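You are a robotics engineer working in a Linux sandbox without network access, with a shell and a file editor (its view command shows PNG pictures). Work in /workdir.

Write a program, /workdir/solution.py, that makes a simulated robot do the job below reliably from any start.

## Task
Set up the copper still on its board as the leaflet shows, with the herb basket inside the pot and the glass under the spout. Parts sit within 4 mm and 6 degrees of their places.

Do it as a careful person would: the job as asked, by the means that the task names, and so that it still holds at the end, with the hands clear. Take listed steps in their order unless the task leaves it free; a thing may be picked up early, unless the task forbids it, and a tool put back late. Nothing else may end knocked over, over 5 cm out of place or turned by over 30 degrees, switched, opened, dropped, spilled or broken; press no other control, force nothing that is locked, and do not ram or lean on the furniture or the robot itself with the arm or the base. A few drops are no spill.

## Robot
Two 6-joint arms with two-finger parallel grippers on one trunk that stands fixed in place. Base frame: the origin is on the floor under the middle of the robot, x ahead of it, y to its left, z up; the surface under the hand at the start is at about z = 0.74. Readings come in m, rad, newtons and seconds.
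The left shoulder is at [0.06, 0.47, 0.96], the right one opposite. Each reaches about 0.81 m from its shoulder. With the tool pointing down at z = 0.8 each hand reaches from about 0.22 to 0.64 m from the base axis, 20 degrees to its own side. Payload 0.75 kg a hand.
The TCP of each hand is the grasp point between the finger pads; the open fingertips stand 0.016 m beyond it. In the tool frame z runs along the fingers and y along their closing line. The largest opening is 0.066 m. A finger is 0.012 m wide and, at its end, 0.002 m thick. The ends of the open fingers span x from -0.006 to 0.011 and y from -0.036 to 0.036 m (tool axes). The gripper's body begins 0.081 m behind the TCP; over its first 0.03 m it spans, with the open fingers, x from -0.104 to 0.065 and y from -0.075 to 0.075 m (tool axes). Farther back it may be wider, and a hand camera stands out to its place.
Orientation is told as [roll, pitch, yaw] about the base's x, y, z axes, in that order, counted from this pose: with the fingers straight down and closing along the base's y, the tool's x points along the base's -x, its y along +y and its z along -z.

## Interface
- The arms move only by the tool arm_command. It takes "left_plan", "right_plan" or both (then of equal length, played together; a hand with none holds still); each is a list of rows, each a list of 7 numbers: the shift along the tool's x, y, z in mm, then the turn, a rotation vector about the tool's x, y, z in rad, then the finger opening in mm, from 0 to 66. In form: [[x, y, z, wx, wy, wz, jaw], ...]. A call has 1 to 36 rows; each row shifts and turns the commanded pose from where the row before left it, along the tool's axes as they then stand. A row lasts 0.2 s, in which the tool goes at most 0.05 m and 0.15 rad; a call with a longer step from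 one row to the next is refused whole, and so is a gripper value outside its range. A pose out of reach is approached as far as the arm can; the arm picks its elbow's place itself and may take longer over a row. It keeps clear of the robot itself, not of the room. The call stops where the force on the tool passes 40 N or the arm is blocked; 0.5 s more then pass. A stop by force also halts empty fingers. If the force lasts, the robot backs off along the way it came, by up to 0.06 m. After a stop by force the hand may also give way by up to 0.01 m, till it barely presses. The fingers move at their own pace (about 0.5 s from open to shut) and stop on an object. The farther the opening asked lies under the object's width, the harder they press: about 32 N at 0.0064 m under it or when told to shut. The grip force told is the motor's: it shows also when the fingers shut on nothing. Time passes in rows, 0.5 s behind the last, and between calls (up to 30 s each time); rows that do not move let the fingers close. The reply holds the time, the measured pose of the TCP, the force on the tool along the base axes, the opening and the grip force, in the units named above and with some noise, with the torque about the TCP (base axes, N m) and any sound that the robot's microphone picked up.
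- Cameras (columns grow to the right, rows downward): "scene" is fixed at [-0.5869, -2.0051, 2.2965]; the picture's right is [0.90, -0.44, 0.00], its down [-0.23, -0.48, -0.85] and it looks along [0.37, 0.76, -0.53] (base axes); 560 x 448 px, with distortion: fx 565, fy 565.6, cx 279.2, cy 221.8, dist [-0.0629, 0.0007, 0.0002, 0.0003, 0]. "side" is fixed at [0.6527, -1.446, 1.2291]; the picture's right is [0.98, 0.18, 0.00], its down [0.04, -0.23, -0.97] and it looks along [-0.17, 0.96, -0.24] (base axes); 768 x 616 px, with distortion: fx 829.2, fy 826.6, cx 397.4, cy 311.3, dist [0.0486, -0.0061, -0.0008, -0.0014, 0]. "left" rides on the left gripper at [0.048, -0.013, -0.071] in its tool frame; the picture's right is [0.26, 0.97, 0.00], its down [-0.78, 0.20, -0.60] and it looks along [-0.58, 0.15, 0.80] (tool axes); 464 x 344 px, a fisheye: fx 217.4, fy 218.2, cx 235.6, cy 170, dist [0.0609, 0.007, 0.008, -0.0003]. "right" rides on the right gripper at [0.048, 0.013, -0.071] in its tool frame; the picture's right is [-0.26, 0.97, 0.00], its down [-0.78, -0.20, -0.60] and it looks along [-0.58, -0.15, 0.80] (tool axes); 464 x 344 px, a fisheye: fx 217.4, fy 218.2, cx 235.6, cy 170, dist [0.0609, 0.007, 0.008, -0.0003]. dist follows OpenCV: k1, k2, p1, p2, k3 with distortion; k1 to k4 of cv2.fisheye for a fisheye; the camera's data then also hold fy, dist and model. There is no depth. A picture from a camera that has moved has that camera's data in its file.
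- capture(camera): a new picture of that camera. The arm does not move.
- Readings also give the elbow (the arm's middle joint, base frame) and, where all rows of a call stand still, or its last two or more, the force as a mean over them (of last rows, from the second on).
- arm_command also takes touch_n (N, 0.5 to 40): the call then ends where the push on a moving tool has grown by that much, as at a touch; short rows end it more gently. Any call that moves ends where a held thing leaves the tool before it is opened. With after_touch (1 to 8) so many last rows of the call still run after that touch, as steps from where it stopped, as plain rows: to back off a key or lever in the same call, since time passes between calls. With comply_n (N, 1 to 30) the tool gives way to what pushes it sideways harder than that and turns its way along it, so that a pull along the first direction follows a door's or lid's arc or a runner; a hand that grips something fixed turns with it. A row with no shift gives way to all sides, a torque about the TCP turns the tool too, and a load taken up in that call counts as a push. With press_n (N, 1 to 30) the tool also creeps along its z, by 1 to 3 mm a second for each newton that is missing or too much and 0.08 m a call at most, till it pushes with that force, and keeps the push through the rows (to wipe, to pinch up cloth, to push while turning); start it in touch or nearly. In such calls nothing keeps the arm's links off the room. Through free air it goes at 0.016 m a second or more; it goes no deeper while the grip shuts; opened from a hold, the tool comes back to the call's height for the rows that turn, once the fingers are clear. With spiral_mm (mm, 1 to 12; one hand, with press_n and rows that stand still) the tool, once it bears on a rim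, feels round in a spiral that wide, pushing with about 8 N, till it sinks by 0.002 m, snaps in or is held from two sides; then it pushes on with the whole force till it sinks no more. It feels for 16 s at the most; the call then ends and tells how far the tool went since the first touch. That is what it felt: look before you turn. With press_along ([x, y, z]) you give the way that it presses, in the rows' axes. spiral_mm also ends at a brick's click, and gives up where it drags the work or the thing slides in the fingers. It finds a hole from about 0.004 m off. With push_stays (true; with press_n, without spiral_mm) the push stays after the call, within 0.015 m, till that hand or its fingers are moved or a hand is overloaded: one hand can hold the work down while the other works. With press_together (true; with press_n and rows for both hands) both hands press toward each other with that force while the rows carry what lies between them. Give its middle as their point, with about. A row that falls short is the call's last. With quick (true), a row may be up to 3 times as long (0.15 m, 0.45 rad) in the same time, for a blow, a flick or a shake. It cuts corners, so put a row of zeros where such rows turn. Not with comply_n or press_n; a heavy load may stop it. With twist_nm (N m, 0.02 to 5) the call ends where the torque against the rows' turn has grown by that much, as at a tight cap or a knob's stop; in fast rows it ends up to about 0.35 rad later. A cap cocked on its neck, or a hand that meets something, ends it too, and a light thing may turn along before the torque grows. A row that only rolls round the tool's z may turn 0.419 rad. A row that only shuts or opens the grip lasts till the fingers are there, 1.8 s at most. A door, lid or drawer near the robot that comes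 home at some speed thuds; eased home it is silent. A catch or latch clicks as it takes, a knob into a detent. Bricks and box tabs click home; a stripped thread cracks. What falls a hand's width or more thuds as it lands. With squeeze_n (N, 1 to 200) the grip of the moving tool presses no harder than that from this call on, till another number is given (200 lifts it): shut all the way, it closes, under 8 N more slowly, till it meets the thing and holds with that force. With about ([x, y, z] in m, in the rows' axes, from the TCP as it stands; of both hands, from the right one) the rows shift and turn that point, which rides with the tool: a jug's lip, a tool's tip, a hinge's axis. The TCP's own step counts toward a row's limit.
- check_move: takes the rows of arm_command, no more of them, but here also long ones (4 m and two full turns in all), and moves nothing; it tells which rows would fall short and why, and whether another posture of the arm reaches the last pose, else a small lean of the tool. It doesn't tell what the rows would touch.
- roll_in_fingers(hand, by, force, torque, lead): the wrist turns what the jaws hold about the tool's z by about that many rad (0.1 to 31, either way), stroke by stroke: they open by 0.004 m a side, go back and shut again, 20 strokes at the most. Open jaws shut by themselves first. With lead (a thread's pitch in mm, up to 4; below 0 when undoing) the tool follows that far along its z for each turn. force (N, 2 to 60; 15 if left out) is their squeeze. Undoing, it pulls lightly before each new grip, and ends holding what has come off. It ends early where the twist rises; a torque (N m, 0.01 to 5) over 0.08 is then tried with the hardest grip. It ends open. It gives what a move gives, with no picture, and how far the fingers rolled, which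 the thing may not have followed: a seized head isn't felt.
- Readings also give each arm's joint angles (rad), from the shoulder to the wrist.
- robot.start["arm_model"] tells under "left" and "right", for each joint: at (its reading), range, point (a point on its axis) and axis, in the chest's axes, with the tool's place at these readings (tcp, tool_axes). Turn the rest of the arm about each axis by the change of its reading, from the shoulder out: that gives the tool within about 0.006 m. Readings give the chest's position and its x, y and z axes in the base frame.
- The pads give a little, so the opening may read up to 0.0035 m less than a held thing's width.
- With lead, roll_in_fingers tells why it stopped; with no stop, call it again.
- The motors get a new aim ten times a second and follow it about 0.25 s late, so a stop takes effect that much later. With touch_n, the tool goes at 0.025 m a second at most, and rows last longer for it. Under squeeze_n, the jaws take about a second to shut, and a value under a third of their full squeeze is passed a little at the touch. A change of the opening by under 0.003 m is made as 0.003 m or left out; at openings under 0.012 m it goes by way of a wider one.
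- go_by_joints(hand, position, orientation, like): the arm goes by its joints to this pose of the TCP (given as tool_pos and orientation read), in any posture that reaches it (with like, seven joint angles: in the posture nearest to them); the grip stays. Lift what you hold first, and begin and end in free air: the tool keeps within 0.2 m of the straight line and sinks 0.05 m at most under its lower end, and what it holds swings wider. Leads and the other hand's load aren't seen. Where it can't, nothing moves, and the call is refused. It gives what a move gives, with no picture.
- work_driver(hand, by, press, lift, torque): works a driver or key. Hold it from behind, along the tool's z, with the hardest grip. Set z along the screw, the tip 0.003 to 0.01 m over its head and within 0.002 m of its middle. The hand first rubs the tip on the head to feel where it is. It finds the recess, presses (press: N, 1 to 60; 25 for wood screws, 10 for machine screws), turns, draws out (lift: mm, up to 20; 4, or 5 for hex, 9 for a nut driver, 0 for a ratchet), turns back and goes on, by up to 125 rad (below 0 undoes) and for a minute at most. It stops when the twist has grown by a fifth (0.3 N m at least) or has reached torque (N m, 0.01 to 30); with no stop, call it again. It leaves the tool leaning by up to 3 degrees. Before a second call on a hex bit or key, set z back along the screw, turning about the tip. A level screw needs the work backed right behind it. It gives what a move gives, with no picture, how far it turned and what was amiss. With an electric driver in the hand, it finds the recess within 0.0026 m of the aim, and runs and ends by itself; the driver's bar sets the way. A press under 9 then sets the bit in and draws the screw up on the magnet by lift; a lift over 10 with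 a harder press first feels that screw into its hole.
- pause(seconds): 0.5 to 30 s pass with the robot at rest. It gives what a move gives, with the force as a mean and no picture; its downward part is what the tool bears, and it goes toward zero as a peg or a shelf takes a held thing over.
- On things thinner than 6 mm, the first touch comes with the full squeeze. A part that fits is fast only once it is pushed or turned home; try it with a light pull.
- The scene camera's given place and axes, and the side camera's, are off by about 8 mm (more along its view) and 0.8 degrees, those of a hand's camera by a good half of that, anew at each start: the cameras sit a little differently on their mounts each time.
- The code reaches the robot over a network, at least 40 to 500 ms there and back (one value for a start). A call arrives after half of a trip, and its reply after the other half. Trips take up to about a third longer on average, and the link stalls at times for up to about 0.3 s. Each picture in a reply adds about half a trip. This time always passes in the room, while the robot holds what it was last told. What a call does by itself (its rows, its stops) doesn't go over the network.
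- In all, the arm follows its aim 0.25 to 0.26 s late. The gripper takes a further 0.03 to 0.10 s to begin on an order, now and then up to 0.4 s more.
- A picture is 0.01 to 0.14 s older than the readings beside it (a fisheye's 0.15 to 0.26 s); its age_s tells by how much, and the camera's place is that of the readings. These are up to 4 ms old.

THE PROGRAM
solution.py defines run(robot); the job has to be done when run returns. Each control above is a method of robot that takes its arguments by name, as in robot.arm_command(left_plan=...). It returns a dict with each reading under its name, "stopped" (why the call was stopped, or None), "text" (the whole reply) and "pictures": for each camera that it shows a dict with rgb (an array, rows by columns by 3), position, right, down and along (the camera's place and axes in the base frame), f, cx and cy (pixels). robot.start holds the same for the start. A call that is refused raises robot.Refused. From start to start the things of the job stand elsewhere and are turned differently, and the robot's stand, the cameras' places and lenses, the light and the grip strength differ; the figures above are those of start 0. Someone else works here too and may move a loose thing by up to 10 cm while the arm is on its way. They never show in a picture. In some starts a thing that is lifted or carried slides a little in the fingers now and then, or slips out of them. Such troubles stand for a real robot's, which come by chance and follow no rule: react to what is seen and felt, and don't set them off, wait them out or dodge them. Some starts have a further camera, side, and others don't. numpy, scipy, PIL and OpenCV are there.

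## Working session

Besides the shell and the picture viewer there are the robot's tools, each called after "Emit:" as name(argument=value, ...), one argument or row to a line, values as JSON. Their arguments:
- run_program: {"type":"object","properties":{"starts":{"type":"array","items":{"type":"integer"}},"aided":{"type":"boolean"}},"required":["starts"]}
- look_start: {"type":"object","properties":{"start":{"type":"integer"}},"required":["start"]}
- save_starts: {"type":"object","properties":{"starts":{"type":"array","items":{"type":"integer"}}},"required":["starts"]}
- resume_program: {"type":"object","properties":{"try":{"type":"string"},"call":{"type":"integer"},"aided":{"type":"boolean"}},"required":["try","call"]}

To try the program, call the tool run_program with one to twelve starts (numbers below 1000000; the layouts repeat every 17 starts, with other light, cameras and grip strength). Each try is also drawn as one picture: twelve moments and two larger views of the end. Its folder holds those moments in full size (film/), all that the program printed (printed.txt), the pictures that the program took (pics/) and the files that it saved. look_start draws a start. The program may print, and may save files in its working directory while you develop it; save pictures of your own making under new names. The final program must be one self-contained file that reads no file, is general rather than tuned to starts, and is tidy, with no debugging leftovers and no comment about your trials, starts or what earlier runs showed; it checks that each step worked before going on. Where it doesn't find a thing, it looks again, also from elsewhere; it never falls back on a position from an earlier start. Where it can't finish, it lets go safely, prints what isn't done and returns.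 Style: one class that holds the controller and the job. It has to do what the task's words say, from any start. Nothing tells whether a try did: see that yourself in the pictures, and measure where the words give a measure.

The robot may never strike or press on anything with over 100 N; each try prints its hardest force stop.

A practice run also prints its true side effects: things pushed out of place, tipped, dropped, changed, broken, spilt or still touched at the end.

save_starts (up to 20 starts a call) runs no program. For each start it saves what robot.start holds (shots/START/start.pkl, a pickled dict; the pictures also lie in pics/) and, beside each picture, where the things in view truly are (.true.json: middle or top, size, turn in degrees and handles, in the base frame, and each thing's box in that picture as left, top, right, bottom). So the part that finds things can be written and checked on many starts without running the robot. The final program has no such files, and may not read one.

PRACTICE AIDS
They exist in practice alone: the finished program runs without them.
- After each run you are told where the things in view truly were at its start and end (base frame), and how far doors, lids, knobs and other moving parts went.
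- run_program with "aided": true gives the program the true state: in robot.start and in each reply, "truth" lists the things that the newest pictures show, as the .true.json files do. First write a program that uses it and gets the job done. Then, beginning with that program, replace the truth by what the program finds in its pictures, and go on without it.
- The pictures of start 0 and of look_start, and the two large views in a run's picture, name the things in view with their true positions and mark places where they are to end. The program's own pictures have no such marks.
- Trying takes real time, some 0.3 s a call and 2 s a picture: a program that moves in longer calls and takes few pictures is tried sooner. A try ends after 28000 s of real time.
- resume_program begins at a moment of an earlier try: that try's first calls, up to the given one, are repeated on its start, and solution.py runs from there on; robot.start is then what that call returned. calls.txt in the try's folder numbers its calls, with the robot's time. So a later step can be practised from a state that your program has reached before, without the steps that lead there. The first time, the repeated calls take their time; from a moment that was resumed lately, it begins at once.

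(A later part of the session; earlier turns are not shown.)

```bash
cd /workdir; cat src/6a_*.py
```

```text
# ---------------------------------------------------------------- the job

# Expected errors of an arm: its base, joint zeros, joint sag per N m, joint play, flange,
# a wander that changes with the posture, and the camera's mount.
ARM_ERRORS = block_diag(spread(12, 0.5), np.diag((np.array([1.5, 2.5, 2, 2.5, 3.5, 2.5]) * DEG) ** 2),
                        np.diag((np.array([0.01, 0.4, 0.4, 1.5, 2, 1]) * DEG) ** 2),
                        np.diag((np.array([0.01, 0.01, 0.01, 0.3, 0.3, 0.3]) * DEG) ** 2),
                        spread(1.5, 0.3), spread(0.7, 0.2), spread(5, 0.5))
PICTURE_ERROR = spread(0.15, 0.1)
SEEN = 0.55  # the share of a part's outline that a picture has to bear out
SEEN_BY = {"basket": 0.5}
SUSPECT = 0.5
FRICTION = 22  # newtons that the force reading may show with nothing touched
EASY_TORQUE = 9.1  # N m that a shoulder lifts without trouble
# How far a part may be tipped on its way: some would spill, and the heavy ones would swing in the fingers.
MOST_TIPPING = {"burner": 0, "basket": 0, "pot": 25 * DEG, "cooler": 25 * DEG}
PARK = {hand: frame([0.3, 0.44 * SIDE[hand], 1.1], aimed(-0.15 * SIDE[hand], 0.3)) for hand in HANDS}
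# The left hand's places for a first look round: x, y, z, azimuth and tilt. The first ones face the table's middle.
SURVEY = [(0.47, 0.17, 0.99, -85, 25), (0.39, 0.1, 0.99, -45, 22), (0.36, 0.02, 0.99, -10, 28),
          (0.37, 0.2, 0.97, -15, 3), (0.42, 0.27, 0.97, 55, 15), (0.39, 0.42, 0.97, 10, 5), (0.54, 0.2, 0.97, -5, 25),
          (0.57, 0.43, 0.97, 0, 18), (0.56, 0.38, 0.97, -115, 12), (0.38, 0.4, 0.97, -90, 15)]


class Failure(Exception):
    """A step cannot go on as planned."""


class Impasse(Exception):
    """The job cannot be finished."""


class Lost(Failure):
    """A part is not where it was thought to be."""

    def __init__(self, name):
        super().__init__(f"the {name} is not where it was")
        self.name = name


class Stopped(Failure):
    """An arm did not go all the way."""

    def __init__(self, hand, why):
        super().__init__(f"the {hand} arm was stopped: {why}")
        self.hand = hand


class StillBuilder:
    """Controls both arms and builds the still."""

    def __init__(self, robot):
        self.robot = robot
        self.reading = robot.start
        self.slot = {hand: 42 * i + np.arange(42) for i, hand in enumerate(HANDS)}
        self.slot.update({name: 84 + 6 * i + np.arange(6) for i, name in enumerate(SHAPES)})
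        self.anchor = {}  # poses of the known parts: in the room, or in the tool frame while held
        self.held_by = {}
        self.clarity = {}
        self.last_seen = {}
        self.unproven = set()  # found by a search, and not borne out by a new picture yet
        self.mirages = {name: [] for name in SHAPES}
        self.suspicion = dict.fromkeys(SHAPES, 0.0)  # grows while pictures do not bear a part out
        self.searches = dict.fromkeys(SHAPES, 0)
        self.unsafe = np.zeros((0, 3))
        self.done = set()
        self.attempt = None  # the hand and the tool frame that the present step is after
        self.shunned = {hand: [] for hand in HANDS}
        self.easy_torque = dict.fromkeys(HANDS, EASY_TORQUE)
        self.joints = {hand: self.read_joints(hand) for hand in HANDS}
        self.width = {hand: self.reading[hand + "_grip_width"] for hand in HANDS}
        self.jaw = dict.fromkeys(HANDS, OPEN)
        self.command = {hand: self.read_pose(hand) for hand in HANDS}
        self.lag = {hand: np.zeros((2, 6)) for hand in HANDS}
        self.rated_mount = {hand: inverse(self.read_pose(hand)) @ camera_frame(self.reading["pictures"][hand])
                            for hand in HANDS}
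        self.forget()

    # ------------------------------------------------------------ what is known

    def forget(self):
        self.state = np.zeros(84 + 6 * len(SHAPES))
        self.doubt = block_diag(ARM_ERRORS, ARM_ERRORS, np.zeros((6 * len(SHAPES),) * 2))

    def read_pose(self, hand):
        axes = Rotation.from_euler("xyz", self.reading[hand + "_orientation"]).as_matrix() @ FINGERS_DOWN
        return frame(self.reading[hand + "_tool_pos"], axes)

    def read_joints(self, hand):
        return joints_for(hand, self.read_pose(hand))

    def arm_errors(self, hand):
        return self.state[self.slot[hand]].reshape(7, 6)

    def load_of(self, hand):
        return next((name for name, holder in self.held_by.items() if holder == hand), None)

    def load_torques(self, hand, chain):
        name = self.load_of(hand)
        if name is None:
            return np.zeros(6)
        return torques_of(chain, apply(chain.tool @ self.anchor[name], PARTS[name].centre), PARTS[name].mass)

    def joint_slack(self, hand, joints):
        """What the arm's weight adds to its joints, and the two terms that it is made of."""
        _, _, sag, play, *_ = self.arm_errors(hand)
        chain = linkage(hand, joints)
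        torque = weight_torques(hand, chain) + self.load_torques(hand, chain)
        side = np.tanh(torque / 0.04)
        return sag * torque + play * side, torque, side

    def arm_base(self, hand):
        return frame(SHOULDER[hand]) @ nudge(self.arm_errors(hand)[0]) @ frame(-SHOULDER[hand])

    def tool_slopes(self, hand, joints=None):
        """The true tool frame, and its twist for a change of the state."""
        joints = self.joints[hand] if joints is None else joints
        _, zero, _, _, flange, wander, _ = self.arm_errors(hand)
        slack, torque, side = self.joint_slack(hand, joints + zero)
        chain = linkage(hand, joints + zero + slack)
        axes = chain.tool[:3, :3]
        by_joint = np.c_[np.cross(chain.axes, chain.tool[:3, 3] - chain.points) @ axes, chain.axes @ axes].T
        slopes = np.zeros((6, len(self.state)))
        slopes[:, self.slot[hand][:36]] = np.c_[carried(frame(-SHOULDER[hand]) @ chain.tool), by_joint,
                                                by_joint * torque, by_joint * side, np.eye(6), np.eye(6)]
        return self.arm_base(hand) @ chain.tool @ nudge(flange + wander), slopes

    def tool(self, hand, joints=None):
        return self.tool_slopes(hand, joints)[0]

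    def mount(self, hand):
        return self.rated_mount[hand] @ nudge(self.arm_errors(hand)[6])

    def camera_slopes(self, hand):
        tool, slopes = self.tool_slopes(hand)
        slopes = carried(self.mount(hand)) @ slopes
        slopes[:, self.slot[hand][36:]] = np.eye(6)
        return tool @ self.mount(hand), slopes

    def own_pose(self, name):
        return self.anchor[name] @ nudge(self.state[self.slot[name]])

    def part_slopes(self, name):
        pose, slopes = self.own_pose(name), np.zeros((6, len(self.state)))
        if name in self.held_by:
            tool, slopes = self.tool_slopes(self.held_by[name])
            pose, slopes = tool @ pose, carried(pose) @ slopes
        slopes[:, self.slot[name]] = np.eye(6)
        return pose, slopes

    def pose(self, name):
        return self.part_slopes(name)[0]

    def seen_from(self, hand, name):
        """A part's pose in a camera's frame, and its twist for a change of the state."""
        camera, camera_slopes = self.camera_slopes(hand)
        pose, slopes = self.part_slopes(name)
        pose = inverse(camera) @ pose
        return pose, slopes - carried(pose) @ camera_slopes

    def fingers_from(self, hand):
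        pose, slopes = inverse(self.mount(hand)), np.zeros((6, len(self.state)))
        slopes[:, self.slot[hand][36:]] = -carried(pose)
        return pose, slopes

    def believe(self, name, pose, covariance, hand=None):
        """Starts a part's estimate anew, in the room or in a hand."""
        slot = self.slot[name]
        self.anchor[name], self.state[slot], self.suspicion[name] = pose, 0, 0.0
        self.doubt[slot], self.doubt[:, slot] = 0, 0
        self.doubt[np.ix_(slot, slot)] = covariance
        self.held_by.pop(name, None)
        if hand:
            self.held_by[name] = hand

    def loosen(self, name, covariance):
        self.doubt[np.ix_(self.slot[name], self.slot[name])] += covariance

    def moved_to(self, hand, joints):
        """Notes new joint readings; the arm's wander renews with the way it has gone."""
        kept = np.exp(-np.linalg.norm(joints - self.joints[hand]) / 0.6)
        slot = self.slot[hand][30:36]
        self.state[slot] *= kept
        self.doubt[slot] *= kept
        self.doubt[:, slot] *= kept
        self.doubt[np.ix_(slot, slot)] += (1 - kept ** 2) * ARM_ERRORS[30:36, 30:36]
        self.joints[hand] = joints

    def absorb(self, fit, predict):
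        """Iterated Kalman update with a fit; `predict` gives the fitted pose and its slopes from the state."""
        before = self.state.copy()
        for _ in range(3 if fit.doubt > 5 else 1):
            pose, slopes = predict()
            shared = self.doubt @ slopes.T
            gain = shared @ np.linalg.inv(np.eye(6) + fit.information @ (slopes @ shared + PICTURE_ERROR))
            miss = gap(pose, fit.pose) + slopes @ (self.state - before)
            self.state = before + gain @ (fit.information @ miss + fit.pull)
        self.doubt = self.doubt - gain @ fit.information @ shared.T
        self.doubt = (self.doubt + self.doubt.T) / 2

    def screens(self, hand, without=()):
        """Everything that may hide a part from a hand's camera, in that camera's frame."""
        back = inverse(self.camera_slopes(hand)[0])
        other = OTHER[hand]
        return ([(SHAPES[name], back @ self.pose(name), 0.3 * MM) for name in self.anchor if name not in without]
                + [(model, back @ pose, 2 * MM) for model, pose in hand_pieces(self.tool(other), self.width[other])])

    def study_fingers(self, hand, view):
        pose, slopes = self.fingers_from(hand)
        fit = fit_shape(view, finger_edges(self.width[hand]), pose, slopes @ self.doubt @ slopes.T + PICTURE_ERROR)
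        if fit and fit.support > SEEN:
            self.absorb(fit, lambda: self.fingers_from(hand))

    def study(self, hand, view, names=None):
        """Fits the known parts to a picture, the largest first, and tells for each that is in view how it went."""
        def apparent_size(name):
            middle = apply(self.seen_from(hand, name)[0], middle_of(name))
            return np.linalg.norm(SHAPES[name].high - SHAPES[name].low) / np.linalg.norm(middle)

        sizes = {name: apparent_size(name) for name in self.anchor if names is None or name in names}
        fits = {}
        for name in sorted((name for name in sizes if sizes[name] > 0.16), key=lambda name: -sizes[name]):
            pose, slopes = self.seen_from(hand, name)
            if in_view(view, apply(pose, SHAPES[name].cloud)).mean() < 0.08:
                continue
            fit = fit_shape(view, SHAPES[name], pose, slopes @ self.doubt @ slopes.T + PICTURE_ERROR,
                            self.screens(hand, [name]))
            if fit and fit.count >= 20:
                fit.good = fit.support > SEEN_BY.get(name, SEEN) - 0.05 * (fit.doubt < 3) and fit.surprise < 9
                if fit.good:
                    self.absorb(fit, lambda: self.seen_from(hand, name))
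                fits[name] = fit
        return fits

    def picture(self, hand):
        """Takes a picture; the view keeps the posture in which it was taken."""
        picture = self.robot.capture(camera=hand)["pictures"][hand]
        self.moved_to(hand, joints_for(hand, camera_frame(picture) @ inverse(self.rated_mount[hand])))
        view = make_view(picture)
        view.hand, view.joints = hand, dict(self.joints)
        return view

    def look(self, hand, names=None):
        view = self.picture(hand)
        mask_fingers(view, self.mount(hand), self.width[hand])
        view.fits = self.study(hand, view, names)
        view.camera = self.camera_slopes(hand)[0]
        self.unproven -= {name for name, fit in view.fits.items() if fit.good}
        if any(fit.support > 0.7 for fit in view.fits.values()):
            for name, fit in view.fits.items():
                weight = 2 if name == "board" and fit.count > 100 else min(fit.count / 50, 1)
                self.suspicion[name] = max(self.suspicion[name] + weight * (0.45 - fit.support), 0)
        if "cooler" in self.held_by and "cooler" in view.fits:
            self.follow_spout(view)
        return view

    def suspects(self):
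        return [name for name in self.anchor if self.suspicion[name] > SUSPECT and name not in self.held_by]
```

```bash
cd /workdir; cat src/6b_*.py
```

```text
    # ------------------------------------------------------------ finding things

    def best_views(self, name, pose, views, count):
        """The views that show a part at a pose best, and for each the other parts in its camera's frame."""
        shown = []
        for view in views:
            local = inverse(view.camera) @ pose
            share = in_view(view, apply(local, SHAPES[name].cloud[::5])).mean()
            if share > 0.35:
                shown.append((share ** 2 / np.linalg.norm(local[:3, 3]), len(shown), view))
        views = [view for _, _, view in sorted(shown, reverse=True)[:count]]
        return views, [[(SHAPES[other], inverse(view.camera) @ self.pose(other), 2 * MM)
                        for other in self.anchor if other != name] for view in views]

    def rate_place(self, name, pose, views, slack):
        """Fits a part near a pose in the views that show it best. Gives their support and the fitted pose."""
        fits = []
        for view, others in zip(*self.best_views(name, pose, views, 6)):
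            prior = self.resting_doubt(name, pose, slack, 1.2 * slack) + spread(0.35 * slack, 0.06 * slack)
            fit = fit_shape(view, SHAPES[name], inverse(view.camera) @ pose, prior, others)
            if fit and fit.count >= 25:
                fits.append((fit.support, view.camera @ fit.pose))
            if len(fits) == 3 or len(fits) == 2 and max(fits[0][0], fits[1][0]) < 0.4:
                break
        if not fits:
            return 0, pose
        found = np.median([gap(pose, fitted) for _, fitted in fits], 0)
        scatter = np.mean([np.linalg.norm(gap(pose, fitted)[:3] - found[:3]) for _, fitted in fits])
        fitted = pose @ nudge(found)
        pose = frame([*fitted[:2, 3], pose[2, 3]]) @ spin(heading(fitted @ inverse(pose))) @ frame(axes=pose[:3, :3])
        support = np.mean([support for support, _ in fits])
        return support - 25 * max(scatter - 2 * MM, 0) - 0.04 * (3 - len(fits)), pose

    def rate_fallen(self, name, pose, views):
        """Like rate_place, for a part that may lie askew and on other things."""
        deviations = np.array([6 * MM] * 3 + [6 * DEG if name == "pipe" else 11 * DEG] * 3)
        deviations[5] *= {"pipe": 1, "trivet": 3}.get(name, 0)
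        best, screens = self.best_views(name, pose, views, 4)
        if len(best) < 2:
            return 0, pose
        return self.rate_place(name, fit_in_views(SHAPES[name], pose, best, screens, deviations), views, 2.0)

    def best_turn(self, name, pose, views, step=5 * DEG, reach=np.pi):
        """Turns a nearly round part so that its legs or its spout lie on edges. Also tells how clearly."""
        angles = wrapped(turns_of(name, step))
        angles = angles[np.abs(angles) <= reach]
        scores = np.zeros(len(angles))
        thin = shape(*SHAPES[name].solids[1:] if name == "trivet" else SHAPES[name].solids[2:])
        for view in views:
            local = inverse(view.camera) @ pose
            if np.linalg.norm(local[:3, 3]) > 0.5 or in_view(view, apply(local, SHAPES[name].cloud[::5])).mean() < 0.5:
                continue
            others = [(SHAPES[other], inverse(view.camera) @ self.pose(other), MM)
                      for other in self.anchor if other != name]
            fit = fit_shape(view, shape(SHAPES[name].solids[0]), local, spread([3, 3, 2], [0.5, 0.5, 0.01]), others)
            if not fit or fit.support < 0.45:
                continue
            for i, angle in enumerate(angles):
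                turned_pose = fit.pose @ spin(angle)
                points, normals = visible_edges(view, thin, turned_pose,
                                                others + [(shape(SHAPES[name].solids[0]), fit.pose, MM)], 2.0)
                if len(points):
                    strength = edge_scores(view, turned_pose, points, normals, np.zeros((1, 6)), 1.3)[0]
                    scores[i] += len(points) * (strength - 0.3)
        best = scores.argmax()
        rival = scores[np.abs(wrapped(angles - angles[best], PERIOD[name])) > 5.5 * step].max()
        return pose @ spin(angles[best]), scores[best] - max(rival, 0)

    def follow_spout(self, view):
        """The cooler may spin in the fingers, which only its spout shows."""
        pose = self.pose("cooler")
        found, clarity = self.best_turn("cooler", pose, [view], 2.5 * DEG, 36 * DEG)
        if clarity > 4.5:
            self.anchor["cooler"] = self.own_pose("cooler") @ inverse(pose) @ found
            self.state[self.slot["cooler"]] = 0
            self.loosen("cooler", spread(0, [0, 0, 1.5]))

    def resting_doubt(self, name, pose, shift, turn):
        """The covariance of a part at rest, given deviations in mm and degrees along the table."""
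        loose = 2.0 if lean(pose) > 4 * DEG else 0.8 if name == "pipe" else 0.1
        turn = turn if name in PERIOD or loose > 1 else 0.01
        about_middle = carried(frame(-apply(pose, middle_of(name))) @ pose)
        return about_middle @ spread([shift, shift, loose], [loose, loose, turn]) @ about_middle.T

    def slid_places(self, name, poses, views):
        """The places round some poses, level with them, at which a part's outline lies best on edges."""
        steps, turns = np.arange(-40, 41, 4) * MM, np.arange(-8, 9, 2) * DEG if name in PERIOD else [0]
        moves = np.array([[(x, y, 0), (0, 0, turn)] for x in steps for y in steps for turn in turns])
        places = []
        for pose, x, y in product(poses, (-0.075, 0, 0.075), (-0.075, 0, 0.075)):
            start, scores, twists = frame([x, y, 0]) @ pose, np.zeros(len(moves)), (moves @ pose[:3, :3]).reshape(-1, 6)
            for view, others in zip(*self.best_views(name, start, views, 4)):
                local = inverse(view.camera) @ start
                points, normals = visible_edges(view, SHAPES[name], local, others, 6.0)
                if len(points) > 8:
                    scores += edge_scores(view, local, points, normals, twists, 3.0) - 0.3
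            places.append((scores.max(), start @ nudge(twists[scores.argmax()])))
        return [pose for _, pose in sorted(places, key=lambda place: -place[0])[:4]]

    def places_of(self, name, views, volume, low, fallen):
        """Where a part may be: a bonus for each place, the support that it needs, the support it has, and the pose."""
        model, least = SHAPES[name], 0.42 if name == "thermometer" else 0.48
        for filling, pose in likely_places(model, stances(name, False), volume, low, 16 if name == "thermometer" else 6):
            if not self.overlaps(name, pose):
                yield 0.3 * filling, least, *self.rate_place(name, pose, views, 4.0)
        if name in self.last_seen:
            for pose in self.slid_places(name, [self.last_seen[name]], views):
                yield 0.12, least + 0.12, *self.rate_place(name, pose, views, 4.0)
            for poses in TOPPLED.get(name, ()):
                for pose in self.slid_places(name, frame([*self.last_seen[name][:2, 3], 0]) @ poses, views):
                    yield 0.08, least + 0.12, *self.rate_place(name, pose, views, 4.0)
        if fallen and name != "board":
            lying = [raised(pose, height) for pose in stances(name, True) + stances(name, False)[:1]
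                     for height in (0, 0.018)]
            for filling, pose in likely_places(model, lying, volume, low, 14):
                yield 0.3 * filling - 0.15, least + 0.08, *self.rate_fallen(name, pose, views)
            if name in PARTS and self.has_seat(name):
                yield 0.09, least, *self.rate_fallen(name, self.seat(name), views)

    def search(self, names, views, centre=None, fallen=False):
        """Looks for parts in views whose cameras are known, all over the table or round a centre."""
        side = 0.8 if fallen else 0.68
        low, high = np.array([0.2, -side, TABLE + 2 * MM]), np.array([0.86, side, TABLE + 0.15])
        if centre is not None:
            low[:2], high[:2] = centre[:2] - 0.26, centre[:2] + 0.26
        volumes = colour_volumes(views, {COLOUR_OF[name] for name in names}, low, high)
        for name in names:
            places = self.places_of(name, views, self.unexplained(volumes[COLOUR_OF[name]], low), low, fallen)
            found = [(bonus + support - 0.2 * sum(np.linalg.norm(pose[:3, 3] - mirage) < 0.02
                                                  for mirage in self.mirages[name]), pose)
                     for bonus, needed, support, pose in places if support > needed and not self.overlaps(name, pose)]
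            if found:
                pose = max(found, key=lambda place: place[0])[1]
                if name in ("trivet", "cooler"):
                    pose, self.clarity[name] = self.best_turn(name, pose, views)
                self.believe(name, pose, self.resting_doubt(name, pose, 4, 4) + spread(fallen, fallen))
                self.unproven.add(name)

    def unexplained(self, volume, low):
        """A colour volume without the cells that known parts fill."""
        volume, cells = volume.copy(), np.argwhere(volume > 0.1)
        for name in self.anchor:
            filled = distance_to(SHAPES[name], apply(inverse(self.pose(name)), cells * CELL + low), CELL) < 2 * MM
            volume[tuple(cells[filled].T)] = 0
        return volume

    def overlaps(self, name, pose):
        """Whether a part at this pose would stand inside another."""
        cloud = apply(pose, SHAPES[name].cloud[::3])
        return any((distance_to(SHAPES[other], apply(inverse(self.pose(other)), cloud), MM) < -2 * MM).mean() > 0.12
                   for other in self.anchor if other != name)

    def replay(self, views, names):
        """Fits parts to earlier views, then gives each view its camera anew. Tells how well the fits were borne out."""
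        now, supports = dict(self.joints), []
        for view in views:
            for hand in HANDS:
                self.moved_to(hand, view.joints[hand])
            fits = self.study(view.hand, view, names)
            supports += [fit.support for fit in fits.values() if fit.good]
        for view in views:
            self.moved_to(view.hand, view.joints[view.hand])
            view.camera = self.camera_slopes(view.hand)[0]
        for hand in HANDS:
            self.moved_to(hand, now[hand])
        return sum(supports)

    def find_board(self, views):
        """Tries the likely places of the board in turn; the arms' errors are not known yet."""
        before = self.state.copy(), self.doubt.copy()
        best = (0, None, *before)
        low, high = np.array([0.25, -0.45, TABLE + 2 * MM]), np.array([0.8, 0.45, TABLE + 0.13])
        volume = colour_volumes(views, ["dark wood"], low, high)["dark wood"]
        for _, pose in likely_places(SHAPES["board"], stances("board", False), volume, low, 5):
            for pose in (pose, pose @ spin(np.pi)):
                for order in (views, views[::-1]):
                    self.state, self.doubt = before[0].copy(), before[1].copy()
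                    self.believe("board", pose, self.resting_doubt("board", pose, 15, 5))
                    score = self.replay(order, ["board"])
                    if score > best[0]:
                        best = score, pose, self.state, self.doubt
                    if best[0] > 0.62 * len(views):
                        self.anchor["board"], self.state, self.doubt = best[1:]
                        return
        if best[0] < 0.35 * len(views):
            self.anchor.pop("board", None)
            self.state, self.doubt = before
            raise Failure("the board was not found")
        self.anchor["board"], self.state, self.doubt = best[1:]

    def make_sense(self, views, middle):
        """Finds the board in the views of the table's middle, and then all else."""
        for view in middle:
            self.study_fingers(view.hand, view)
        for view in views:
            mask_fingers(view, self.mount(view.hand), OPEN)
        self.replay(views, [])
        self.find_board(middle)
        self.replay([view for view in views if not any(view is other for other in middle)], ["board"])
        self.replay(views, [])
        for _ in range(2):
            missing = [name for name in COLOUR_OF if name not in self.anchor]
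            self.search(missing, views)
            self.replay(views, missing)
```

```bash
cd /workdir; cat src/6c_*.py src/6d_*.py
```

```text
    # ------------------------------------------------------------ moving

    def postures(self, hand, tools):
        """The true joint angles for true tool frames."""
        return joints_for(hand, inverse(self.arm_base(hand)) @ tools)

    def strains(self, hand, tools, spare=0.0):
        return strain(self.postures(hand, tools) - self.arm_errors(hand)[1], spare)

    def reading_for(self, hand, tool):
        """The joint readings at which the tool is truly at a frame."""
        _, zero, _, _, flange, wander, _ = self.arm_errors(hand)
        true = joints = self.postures(hand, tool @ inverse(nudge(flange + wander)))
        for _ in range(2):
            joints = true - self.joint_slack(hand, joints)[0]
        return joints - zero

    def aim_for(self, hand, joints, way):
        """The commanded frame that brings the joints to these readings, each going its way (-1, 0 or 1)."""
        chain = linkage(hand, joints)
        middle, band = servo_lag(weight_torques(hand, chain), self.load_torques(hand, chain))
        rising, falling = self.lag[hand]
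        aim = joints + middle + way * band + ((1 + way) * rising + (1 - way) * falling) / 2
        return linkage(hand, np.clip(aim, JOINT_LOW + 0.002, JOINT_HIGH - 0.002)).tool

    def note(self, reply):
        self.reading = reply
        for hand in HANDS:
            self.moved_to(hand, self.read_joints(hand))
            self.width[hand] = reply[hand + "_grip_width"]

    def send(self, hand, aims, **options):
        """Plays commanded frames as rows; tells why the arm did not go all the way, or None."""
        frames = [self.command[hand]]
        for aim in aims:
            frames += between(frames[-1], aim, 0.048, 0.145)
        for first in range(0, len(frames) - 1, 36):
            batch = frames[first:first + 37]
            rows = [[*(gap(a, b) / [MM, MM, MM, 1, 1, 1]).tolist(), float(self.jaw[hand] / MM)]
                    for a, b in zip(batch, batch[1:])]
            self.note(self.robot.arm_command(**{hand + "_plan": rows}, **options))
            self.command[hand] = batch[-1]
            why = self.reading["stopped"] or "out of reach" in self.reading["text"] and "out of reach"
            if why:
                self.take_control(hand)
                return why
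        return None

    def drive(self, hand, stages, pace=1.0, learn=True):
        """Moves through stages of true tool frames, easing in and out of each, and comes to rest at the last.

        The joints' friction alone can set off a stop by force; if nothing presses then, the rest is done slower.
        """
        aims, joints = [], self.joints[hand]
        for stage in stages:
            path = np.array([joints] + [self.reading_for(hand, tool) for tool in stage])
            tools = [linkage(hand, q).tool for q in path]
            steps = [np.linalg.norm(gap(a, b).reshape(2, 3), axis=1) / [0.034, 0.12] for a, b in zip(tools, tools[1:])]
            length = np.r_[0, np.cumsum(np.max(steps, 1) + 1e-9)]
            t = np.linspace(0, 1, int(1.5 * length[-1] / pace) + 2)
            rows = np.transpose([np.interp(length[-1] * t * t * (3 - 2 * t), length, column) for column in path.T])
            ways = np.sign(np.diff(rows, axis=0)) * (np.ptp(rows, axis=0) > 0.0006)
            aims += [self.aim_for(hand, q, way) for q, way in zip(rows[1:], ways)]
            joints = rows[-1]
        why = self.send(hand, aims + [aims[-1]] * 2 + [self.aim_for(hand, joints, 0)])
        if why and "force" in why and pace > 0.25 and np.linalg.norm(self.reading[hand + "_force"]) < FRICTION:
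            _, i, j = min((np.linalg.norm(self.reading_for(hand, tool) - self.joints[hand]), i, j)
                          for i, stage in enumerate(stages) for j, tool in enumerate(stage))
            return self.drive(hand, [stages[i][j:], *stages[i + 1:]], pace / 2, learn)
        if why:
            raise Stopped(hand, why)
        if learn:
            miss = np.clip(joints - self.joints[hand], -0.03, 0.03)
            self.lag[hand] += 0.7 * miss * np.array([ways[-1] > 0, ways[-1] < 0])

    def glide(self, hand, tool, pace=0.5, learn=True):
        """Moves the tool on a straight line."""
        self.drive(hand, [between(self.tool(hand), tool, 0.008, 0.05)], pace, learn)

    def settle(self, hand, tool, tolerance, pace=0.5):
        """Glides to a frame, and makes up for what the soft joints fell short of it."""
        for _ in range(4):
            self.glide(hand, tool, pace)
            if np.linalg.norm(gap(self.tool(hand), tool) * [1, 1, 1, 0.05, 0.05, 0.05]) < tolerance:
                break

    def set_jaw(self, hand, opening, **options):
        self.jaw[hand] = float(np.clip(opening, 0, OPEN))
        self.send(hand, [self.command[hand]] * 3, **options)

    def take_control(self, hand):
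        """Sets the commanded frame, which rows only change and a stop resets, to a known one."""
        aim = self.command[hand] = self.aim_for(hand, self.joints[hand], 0)
        with suppress(self.robot.Refused):
            self.note(self.robot.go_by_joints(
                hand=hand, position=aim[:3, 3].tolist(), like=np.insert(self.joints[hand], 2, 0).tolist(),
                orientation=Rotation.from_matrix(aim[:3, :3] @ FINGERS_DOWN).as_euler("xyz").tolist()))

    # ------------------------------------------------------------ routes

    def clouds(self, without=()):
        """Points on all parts that stand on the table."""
        return np.concatenate([[UP * TABLE], self.unsafe] + [
            apply(self.pose(name), SHAPES[name].cloud) for name in self.anchor
            if name not in without and name not in self.held_by])

    def scene(self, hand, without=()):
        """Points on everything that a hand has to keep clear of."""
        other, load = OTHER[hand], self.load_of(OTHER[hand])
        scene = np.r_[self.clouds(without), arm_cloud(other, self.tool(other), self.width[other])]
        return scene if load is None or load in without else np.r_[scene, apply(self.pose(load), SHAPES[load].cloud)]

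    def sweep(self, hand, start, goal, tipping):
        """Tool frames on the way by the joints, or None. A load is tipped at most so much more than the ends ask."""
        first, last = self.postures(hand, np.array([start, goal]))
        base, tools = self.arm_base(hand), []
        for t in np.linspace(0, 1, int(np.abs((last - first) * [1, 1, 1, 0.5, 0.5, 0.4]).max() / 0.03) + 2)[1:]:
            tool = base @ linkage(hand, first + t * (last - first)).tool
            up = tool[:3, :3] @ unit((1 - t) * start[2, :3] + t * goal[2, :3])
            excess = np.arccos(np.clip(up[2], -1, 1)) - tipping
            if excess > 0:
                righted = rotation(unit(np.cross(up, UP)) * excess) @ tool[:3, :3]
                tool = frame(apply(tool, -UP * WRIST), righted) @ frame(UP * WRIST)
            tools.append(tool)
        steps = np.abs(np.diff(np.r_[[first], self.postures(hand, np.array(tools))], axis=0))
        smooth = np.isfinite(self.strains(hand, np.array(tools), -0.1)[2:]).all() and steps.max() < 0.25
        return tools if smooth else None

    def escapes(self, hand, tool):
        """Frames above a tool frame and drawn back from it."""
        inward = unit((SHOULDER[hand] - apply(tool, -UP * WRIST)) * [1, 1, 0])
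        shifts = [(0.04, 0), (0.09, 0), (0.16, 0), (0.05, 0.04), (0.11, 0.06), (0.19, 0.08), (0.27, 0.13), (0.02, 0.1),
                  (0.1, 0.17)]
        tools = np.array([frame(UP * up + inward * back) @ tool for up, back in shifts] + [backed(tool, 0.07)])
        return list(tools[np.isfinite(self.strains(hand, tools))])

    def route(self, hand, goal, margin=0.02, tipping=np.pi):
        """Stages from here to a goal: the shortest way over a few frames whose sweeps are free. None if there is none."""
        start, scene, name = self.tool(hand), self.scene(hand), self.load_of(hand)
        load = name and (SHAPES[name], self.own_pose(name))
        nodes = [start, goal, *self.escapes(hand, start), *self.escapes(hand, goal)] + [PARK[hand]] * (not name)
        width = max(self.width[hand], self.jaw[hand])
        ends = [(end, room(hand, end, width, scene, load)) for end in (start, goal)]

        def is_free(tool):
            needed = min(clear - 1.5 * MM + 0.2 * np.linalg.norm(gap(end, tool) * [1, 1, 1, 0.1, 0.1, 0.1])
                         for end, clear in ends)
            return room(hand, tool, width, scene, load) >= min(margin, needed)

        joints = self.postures(hand, np.array(nodes))
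        lengths = np.linalg.norm((joints[:, None] - joints) * [1, 1, 1, 0.3, 0.3, 0.2], axis=-1) + 0.08
        for i, node in enumerate(nodes[2:], 2):
            if not is_free(node):
                lengths[i], lengths[:, i] = np.inf, np.inf
        sweeps = {}
        while True:
            before = dijkstra(lengths, indices=0, return_predecessors=True)[1]
            if before[1] < 0:
                return None
            legs = [(before[1], 1)]
            while legs[0][0] != 0:
                legs.insert(0, (before[legs[0][0]], legs[0][0]))
            for leg in (leg for leg in legs if leg not in sweeps):
                tools = self.sweep(hand, nodes[leg[0]], nodes[leg[1]], tipping)
                if tools is None or not all(is_free(tool) for tool in tools[1::4] + tools):
                    lengths[leg] = np.inf
                    break
                sweeps[leg] = tools
            else:
                return [sweeps[leg] for leg in legs]

    def travel(self, hand, goal):
        """Takes the widest free way to a goal, slower where it is narrow, and keeps a load level if it can."""
        name = self.load_of(hand)
        for tipping in [t for t in (0, 25 * DEG, np.pi) if t <= MOST_TIPPING.get(name, np.pi)] if name else [np.pi]:
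            for margin, pace in ((0.02, 0.75 if name else 1.0), (0.012, 0.75), (0.007, 0.6), (0.003, 0.4)):
                stages = self.route(hand, goal, margin, tipping)
                if stages:
                    return self.drive(hand, stages, pace)
        raise Failure(f"the {hand} arm finds no free way")

    def park(self, hand):
        """Takes a hand to its side of the table; a load stays as level as it is."""
        goal = PARK[hand]
        if self.load_of(hand):
            axes = frame(axes=self.tool(hand)[:3, :3])
            goals = np.array([frame(goal[:3, 3] + [0.08, 0, 0]) @ spin(angle) @ axes for angle in AZIMUTHS])
            goal = goals[self.strains(hand, goals).argmin()]
        if np.linalg.norm(gap(self.tool(hand), goal)[:3]) > 0.03:
            self.travel(hand, goal)

    # ------------------------------------------------------------ planning

    def has_seat(self, name):
        return PARTS[name].support in self.anchor and (name != "pipe" or "cooler" in self.anchor)

    def seat(self, name):
        """Where a part belongs, by the places of the parts that bear it."""
        part = PARTS[name]
        support = self.pose(part.support)
        if name != "pipe":
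            return frame(apply(support, part.seat + UP * part.entry) - UP * part.entry) @ spin(heading(support))
        top, inlet = (apply(self.pose(below), UP * SHAPES[below].high[2]) for below in ("head", "cooler"))
        span = inlet - top
        height = top[2] - SHAPES["head"].high[2] + part.seat[2]
        return frame([*(top + 0.3 * span)[:2], height]) @ spin(np.arctan2(span[1], span[0])) @ frame(
            [-0.3 * PIPE_SPAN * MM, 0, 0])

    def is_near_seat(self, name):
        return self.has_seat(name) and np.linalg.norm(self.pose(name)[:3, 3] - self.seat(name)[:3, 3]) < 0.03

    def bearing_costs(self, hand, name, tools):
        """How awkward it is to bear a part at tool frames; far out, the shoulder can hardly lift it."""
        overload = shoulder_torques(hand, tools, PARTS[name].mass) - self.easy_torque[hand]
        return self.strains(hand, tools) + 4 * np.maximum(overload, 0) ** 2

    def reach_costs(self, hand, name, tools, lift):
        return (self.bearing_costs(hand, name, tools) + 0.4 * self.strains(hand, raised(tools, lift), -0.04)
                + 0.2 * self.strains(hand, backed(tools), -0.04))

    def hold_costs(self, hand, name, holds, pose, lift, scene):
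        """Adds to the costs of holds on a part what it takes to reach it at a pose, to lift it, and to back off."""
        frames, openings, costs = holds
        tools = pose @ frames
        costs = costs + self.reach_costs(hand, name, tools, lift)
        for failed in self.shunned[hand]:
            costs += 1.5 * np.exp(-((tools - failed) ** 2 * [3, 3, 3, 300]).sum((1, 2)))
        scene = scene[(np.linalg.norm(scene - pose[:3, 3], axis=1) < 0.36) | (scene[:, 2] > 0.9)]
        for i in np.flatnonzero(np.isfinite(costs)):
            clear = np.inf
            for tool in (tools[i], backed(tools[i], 0.02), backed(tools[i]), raised(tools[i], lift)):
                if clear > GRAZE:
                    clear = min(clear, room(hand, tool, openings[i], scene))
            costs[i] += 2.5 * max(1 - clear / 0.016, 0) ** 2 + 2 * (clear < 2 * MM) + 8 * (clear <= 0)
            if clear <= GRAZE:
                costs[i] = np.inf
        return costs

    def seat_costs(self, hand, name, holds, scene):
        """For each hold, what it takes to seat a part with it, and how the part is tipped for that."""
        costs = []
        for tip in PARTS[name].tips:
            if not costs or costs[0].min() > 3:
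                costs.append(7 * lean(tip) + self.hold_costs(hand, name, holds, self.seat(name) @ tip,
                                                             PARTS[name].entry + HOVER, scene))
        return np.min(costs, 0), np.array(PARTS[name].tips)[np.argmin(costs, 0)]

    def present_holds(self, name):
        """The hold that a hand has on a part, for each turn that leaves the part as it is."""
        frames = np.array([turn @ inverse(self.own_pose(name)) for turn in same_turns(name)])
        return frames, np.full(len(frames), self.width[self.held_by[name]] + LEAST_RELEASE), np.zeros(len(frames))

    def release_opening(self, hand):
        """How wide the fingers may open where they are."""
        scene = self.scene(hand, [self.load_of(hand)])
        openings = np.minimum(self.width[hand] + np.array([0.014, 0.011, 0.008, LEAST_RELEASE]), OPEN)
        rooms = [min(hand_room(self.tool(hand), wide, scene), 2.5 * MM) for wide in openings]
        return openings[np.argmax(rooms)]

    def is_toppled(self, name):
        return lean(self.pose(name)) > 35 * DEG

    def stopovers(self, name, scene):
        """Poses at which a part can change hands: on the free table if it stands safely, or in the air."""
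        turns = [spin(angle) for angle in turns_of(name, 15 * DEG)] if name in PERIOD else [np.eye(4)]
        poses, unsteady = [], name in ("pipe", "thermometer")
        if not unsteady:
            spots = free_spots(name, scene)
            poses = [frame(spot) @ turn for spot in spots[::len(spots) * len(turns) // 1200 + 1] for turn in turns]
        if self.is_toppled(name):
            turns += [spin(way) @ frame(axes=rotation([0, tilt * DEG, 0])) for way in AZIMUTHS[::6] for tilt in (45, 90)]
        if unsteady or self.is_toppled(name):
            tree, middles = cKDTree(scene), product((0.33, 0.42, 0.51), (-0.22, -0.11, 0, 0.11, 0.22), (0.95, 1.03))
            aloft = [frame(middle) @ turn @ frame(-middle_of(name)) for middle in middles for turn in turns]
            poses += [pose for pose in aloft if tree.query(apply(pose, SHAPES[name].cloud[::9]))[0].min() > 0.06]
        return poses

    def handover_cost(self, name, pose, giver, holds, giving, taking):
        """The best pair of holds that keeps two hands apart: its cost and the giver's hold."""
        part, taker = PARTS[name], OTHER[giver]
        best = np.inf, 0
        for i in np.argsort(giving)[:40]:
            if giving[i] + taking.min() >= best[0]:
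                break
            arm = arm_cloud(giver, pose @ holds[0][i], holds[1][i], 1)
            for j in np.argsort(taking)[:80]:
                if giving[i] + taking[j] >= best[0]:
                    break
                clear = min(hand_room(backed(pose @ part.frames[j], back), part.opening[j], arm) for back in (0, 0.03))
                if clear > 4 * MM:
                    best = min(best, (giving[i] + taking[j] + 1.5 * max(1 - clear / 0.014, 0) ** 2, i))
        return best

    def best_way(self, name, holds):
        """Chooses a hand and one of its holds, and the stopover that the part needs on its way, if any."""
        scene, seat = self.clouds([name]), self.seat(name)
        best = SimpleNamespace(cost=np.inf)
        for hand in holds:
            costs, tips = self.seat_costs(hand, name, holds[hand], scene)
            hold = costs.argmin()
            if costs[hold] < best.cost:
                best = SimpleNamespace(cost=costs[hold], hand=hand, hold=hold, tip=tips[hold], stopover=None)
        if best.cost < STOPOVER_COST + 0.3:
            return best
        part, onward = graspable(name), {}
        for hand in HANDS:
            placing = self.seat_costs(hand, name, (part.frames, part.width + LEAST_RELEASE, part.cost), scene)[0]
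            if self.is_toppled(name):  # once it is in a common grasp, it may stop over again
                placing = np.minimum(placing, np.where(part.cost < RESCUE, part.cost + 2 * STOPOVER_COST, np.inf))
            onward[hand] = part.frames, part.opening, best_of_kind(name, placing)

        def least(hand, frames, _, costs, pose):
            usable = np.isfinite(costs)
            return (costs[usable] + self.bearing_costs(hand, name, pose @ frames[usable])).min(initial=np.inf)

        ranked = []
        for pose in self.stopovers(name, scene):
            aloft = pose[2, 3] > TABLE + 0.02
            second = {hand: least(hand, *onward[hand], pose) for hand in HANDS}
            for giver in holds:
                taker = OTHER[giver] if aloft else min(HANDS, key=second.get)
                near = 0.1 * np.linalg.norm(pose[:3, 3] - seat[:3, 3]) + 0.2 * lean(pose)
                ranked.append((least(giver, *holds[giver], pose) + second[taker] + near, len(ranked), pose, giver, taker))
        for rank, (cost, _, pose, giver, taker) in enumerate(sorted(ranked)[:40]):
            if cost + STOPOVER_COST >= best.cost or rank >= 8 and np.isfinite(best.cost):
                break
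            giving = self.hold_costs(giver, name, holds[giver], pose, HOVER, scene)
            taking = self.hold_costs(taker, name, onward[taker], pose, HOVER, scene)
            cost, hold = giving.min() + taking.min(), giving.argmin()
            if pose[2, 3] > TABLE + 0.02:
                cost, hold = self.handover_cost(name, pose, giver, holds[giver], giving, taking)
            if cost + STOPOVER_COST < best.cost:
                best = SimpleNamespace(cost=cost + STOPOVER_COST, hand=giver, hold=hold, tip=np.eye(4), stopover=pose)
        if not np.isfinite(best.cost):
            raise Failure(f"no hand can bring the {name} to its place")
        return best

    def best_grasp(self, name):
        """The hand and the grasp with which to take a part, from the table or from the other hand."""
        part, pose, giver = graspable(name), self.pose(name), self.held_by.get(name)
        scene = self.clouds([name])
        if giver:
            scene = np.r_[scene, arm_cloud(giver, self.tool(giver), self.width[giver] + LEAST_RELEASE, 1)]
        holds, lift = (part.frames, part.opening, part.cost), 0 if giver else self.lift_for(name)
        taking = {hand: self.hold_costs(hand, name, holds, pose, lift, scene) for hand in HANDS if hand != giver}
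        way = self.best_way(name, {hand: (part.frames, part.width + LEAST_RELEASE, best_of_kind(name, costs))
                                   for hand, costs in taking.items()})
        return way.hand, name, np.where(part.kind == part.kind[way.hold], taking[way.hand], np.inf).argmin()

    def lift_for(self, name):
        """How far a part has to rise to come free of what it stands in."""
        return HOVER + (PARTS[name].entry if self.is_near_seat(name) or name == "pipe" else 0)

    def watch(self, hand, target, subjects, earlier=(), keep_clear=(), distances=(0.17, 0.21, 0.26, 0.32), dip=0.5):
        """Brings a camera to where it sees parts round a target well, across the earlier lines of sight, and looks."""
        self.jaw[hand] = OPEN
        tools, ways, distance = viewpoints(self.mount(hand), target, np.array(distances))
        travel = np.linalg.norm((self.postures(hand, tools) - self.joints[hand]) * [1, 1, 1, 0.3, 0.3, 0.3], axis=1)
        costs = (self.strains(hand, tools, 0.05) + 6 * distance + 1.5 * (np.arcsin(-ways[:, 2]) - dip) ** 2 + 0.15 * travel
                 + sum(2 * (unit(ways[:, :2]) @ unit(way[:2])) ** 2 + 2 * np.exp(10 * (ways @ way - 1))
                       for way in earlier))
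        if not subjects:  # a search needs the whole picture round the target
            costs -= 8 * (ways * (tools @ self.mount(hand))[:, :3, 2]).sum(1)
        other = OTHER[hand]
        scene = np.concatenate([self.scene(hand)] + [arm_cloud(other, tool, OPEN) for tool in keep_clear])
        marks = {}
        for name in subjects:
            cloud = apply(self.pose(name), SHAPES[name].cloud)
            marks[name] = cloud[np.argsort(np.linalg.norm(cloud - target, axis=1))[:240:10]]
        if subjects[:1] == ["cooler"]:
            marks["spout"] = apply(self.pose("cooler"), SPOUT_BACK)
            costs += (ways @ self.pose("cooler")[:3, 0]) ** 2
        screens = [(name, SHAPES[name], inverse(self.pose(name))) for name in self.anchor] + [
            (None, model, inverse(pose)) for model, pose in hand_pieces(self.tool(other), self.width[other])]

        def hidden(name, tool):
            eye = (tool @ self.mount(hand))[:3, 3]
            fingers = [(None, model, inverse(pose)) for model, pose in hand_pieces(tool, OPEN)[1:]]
            return np.any([blocked(model, apply(back, eye), apply(back, marks[name]))
                           for screen, model, back in screens + fingers
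                           if screen not in subjects or name == "spout"], 0).mean()

        choices = []
        for i in np.argsort(costs)[:np.isfinite(costs).sum()][:500]:
            if len(choices) >= 40 or choices and min(choices)[0] < costs[i]:
                break
            if room(hand, tools[i], OPEN, scene) > 0.024:
                choices.append((costs[i] + 4 * max((hidden(name, tools[i]) for name in marks), default=0), i))
        for _, i in sorted(choices)[:5]:
            stages = self.route(hand, tools[i])
            with suppress(Failure):
                if stages:
                    self.drive(hand, stages)
                    view = self.look(hand)
                    view.way = ways[i]
                    return view
        raise Failure(f"the {hand} camera finds no place to look from")
```

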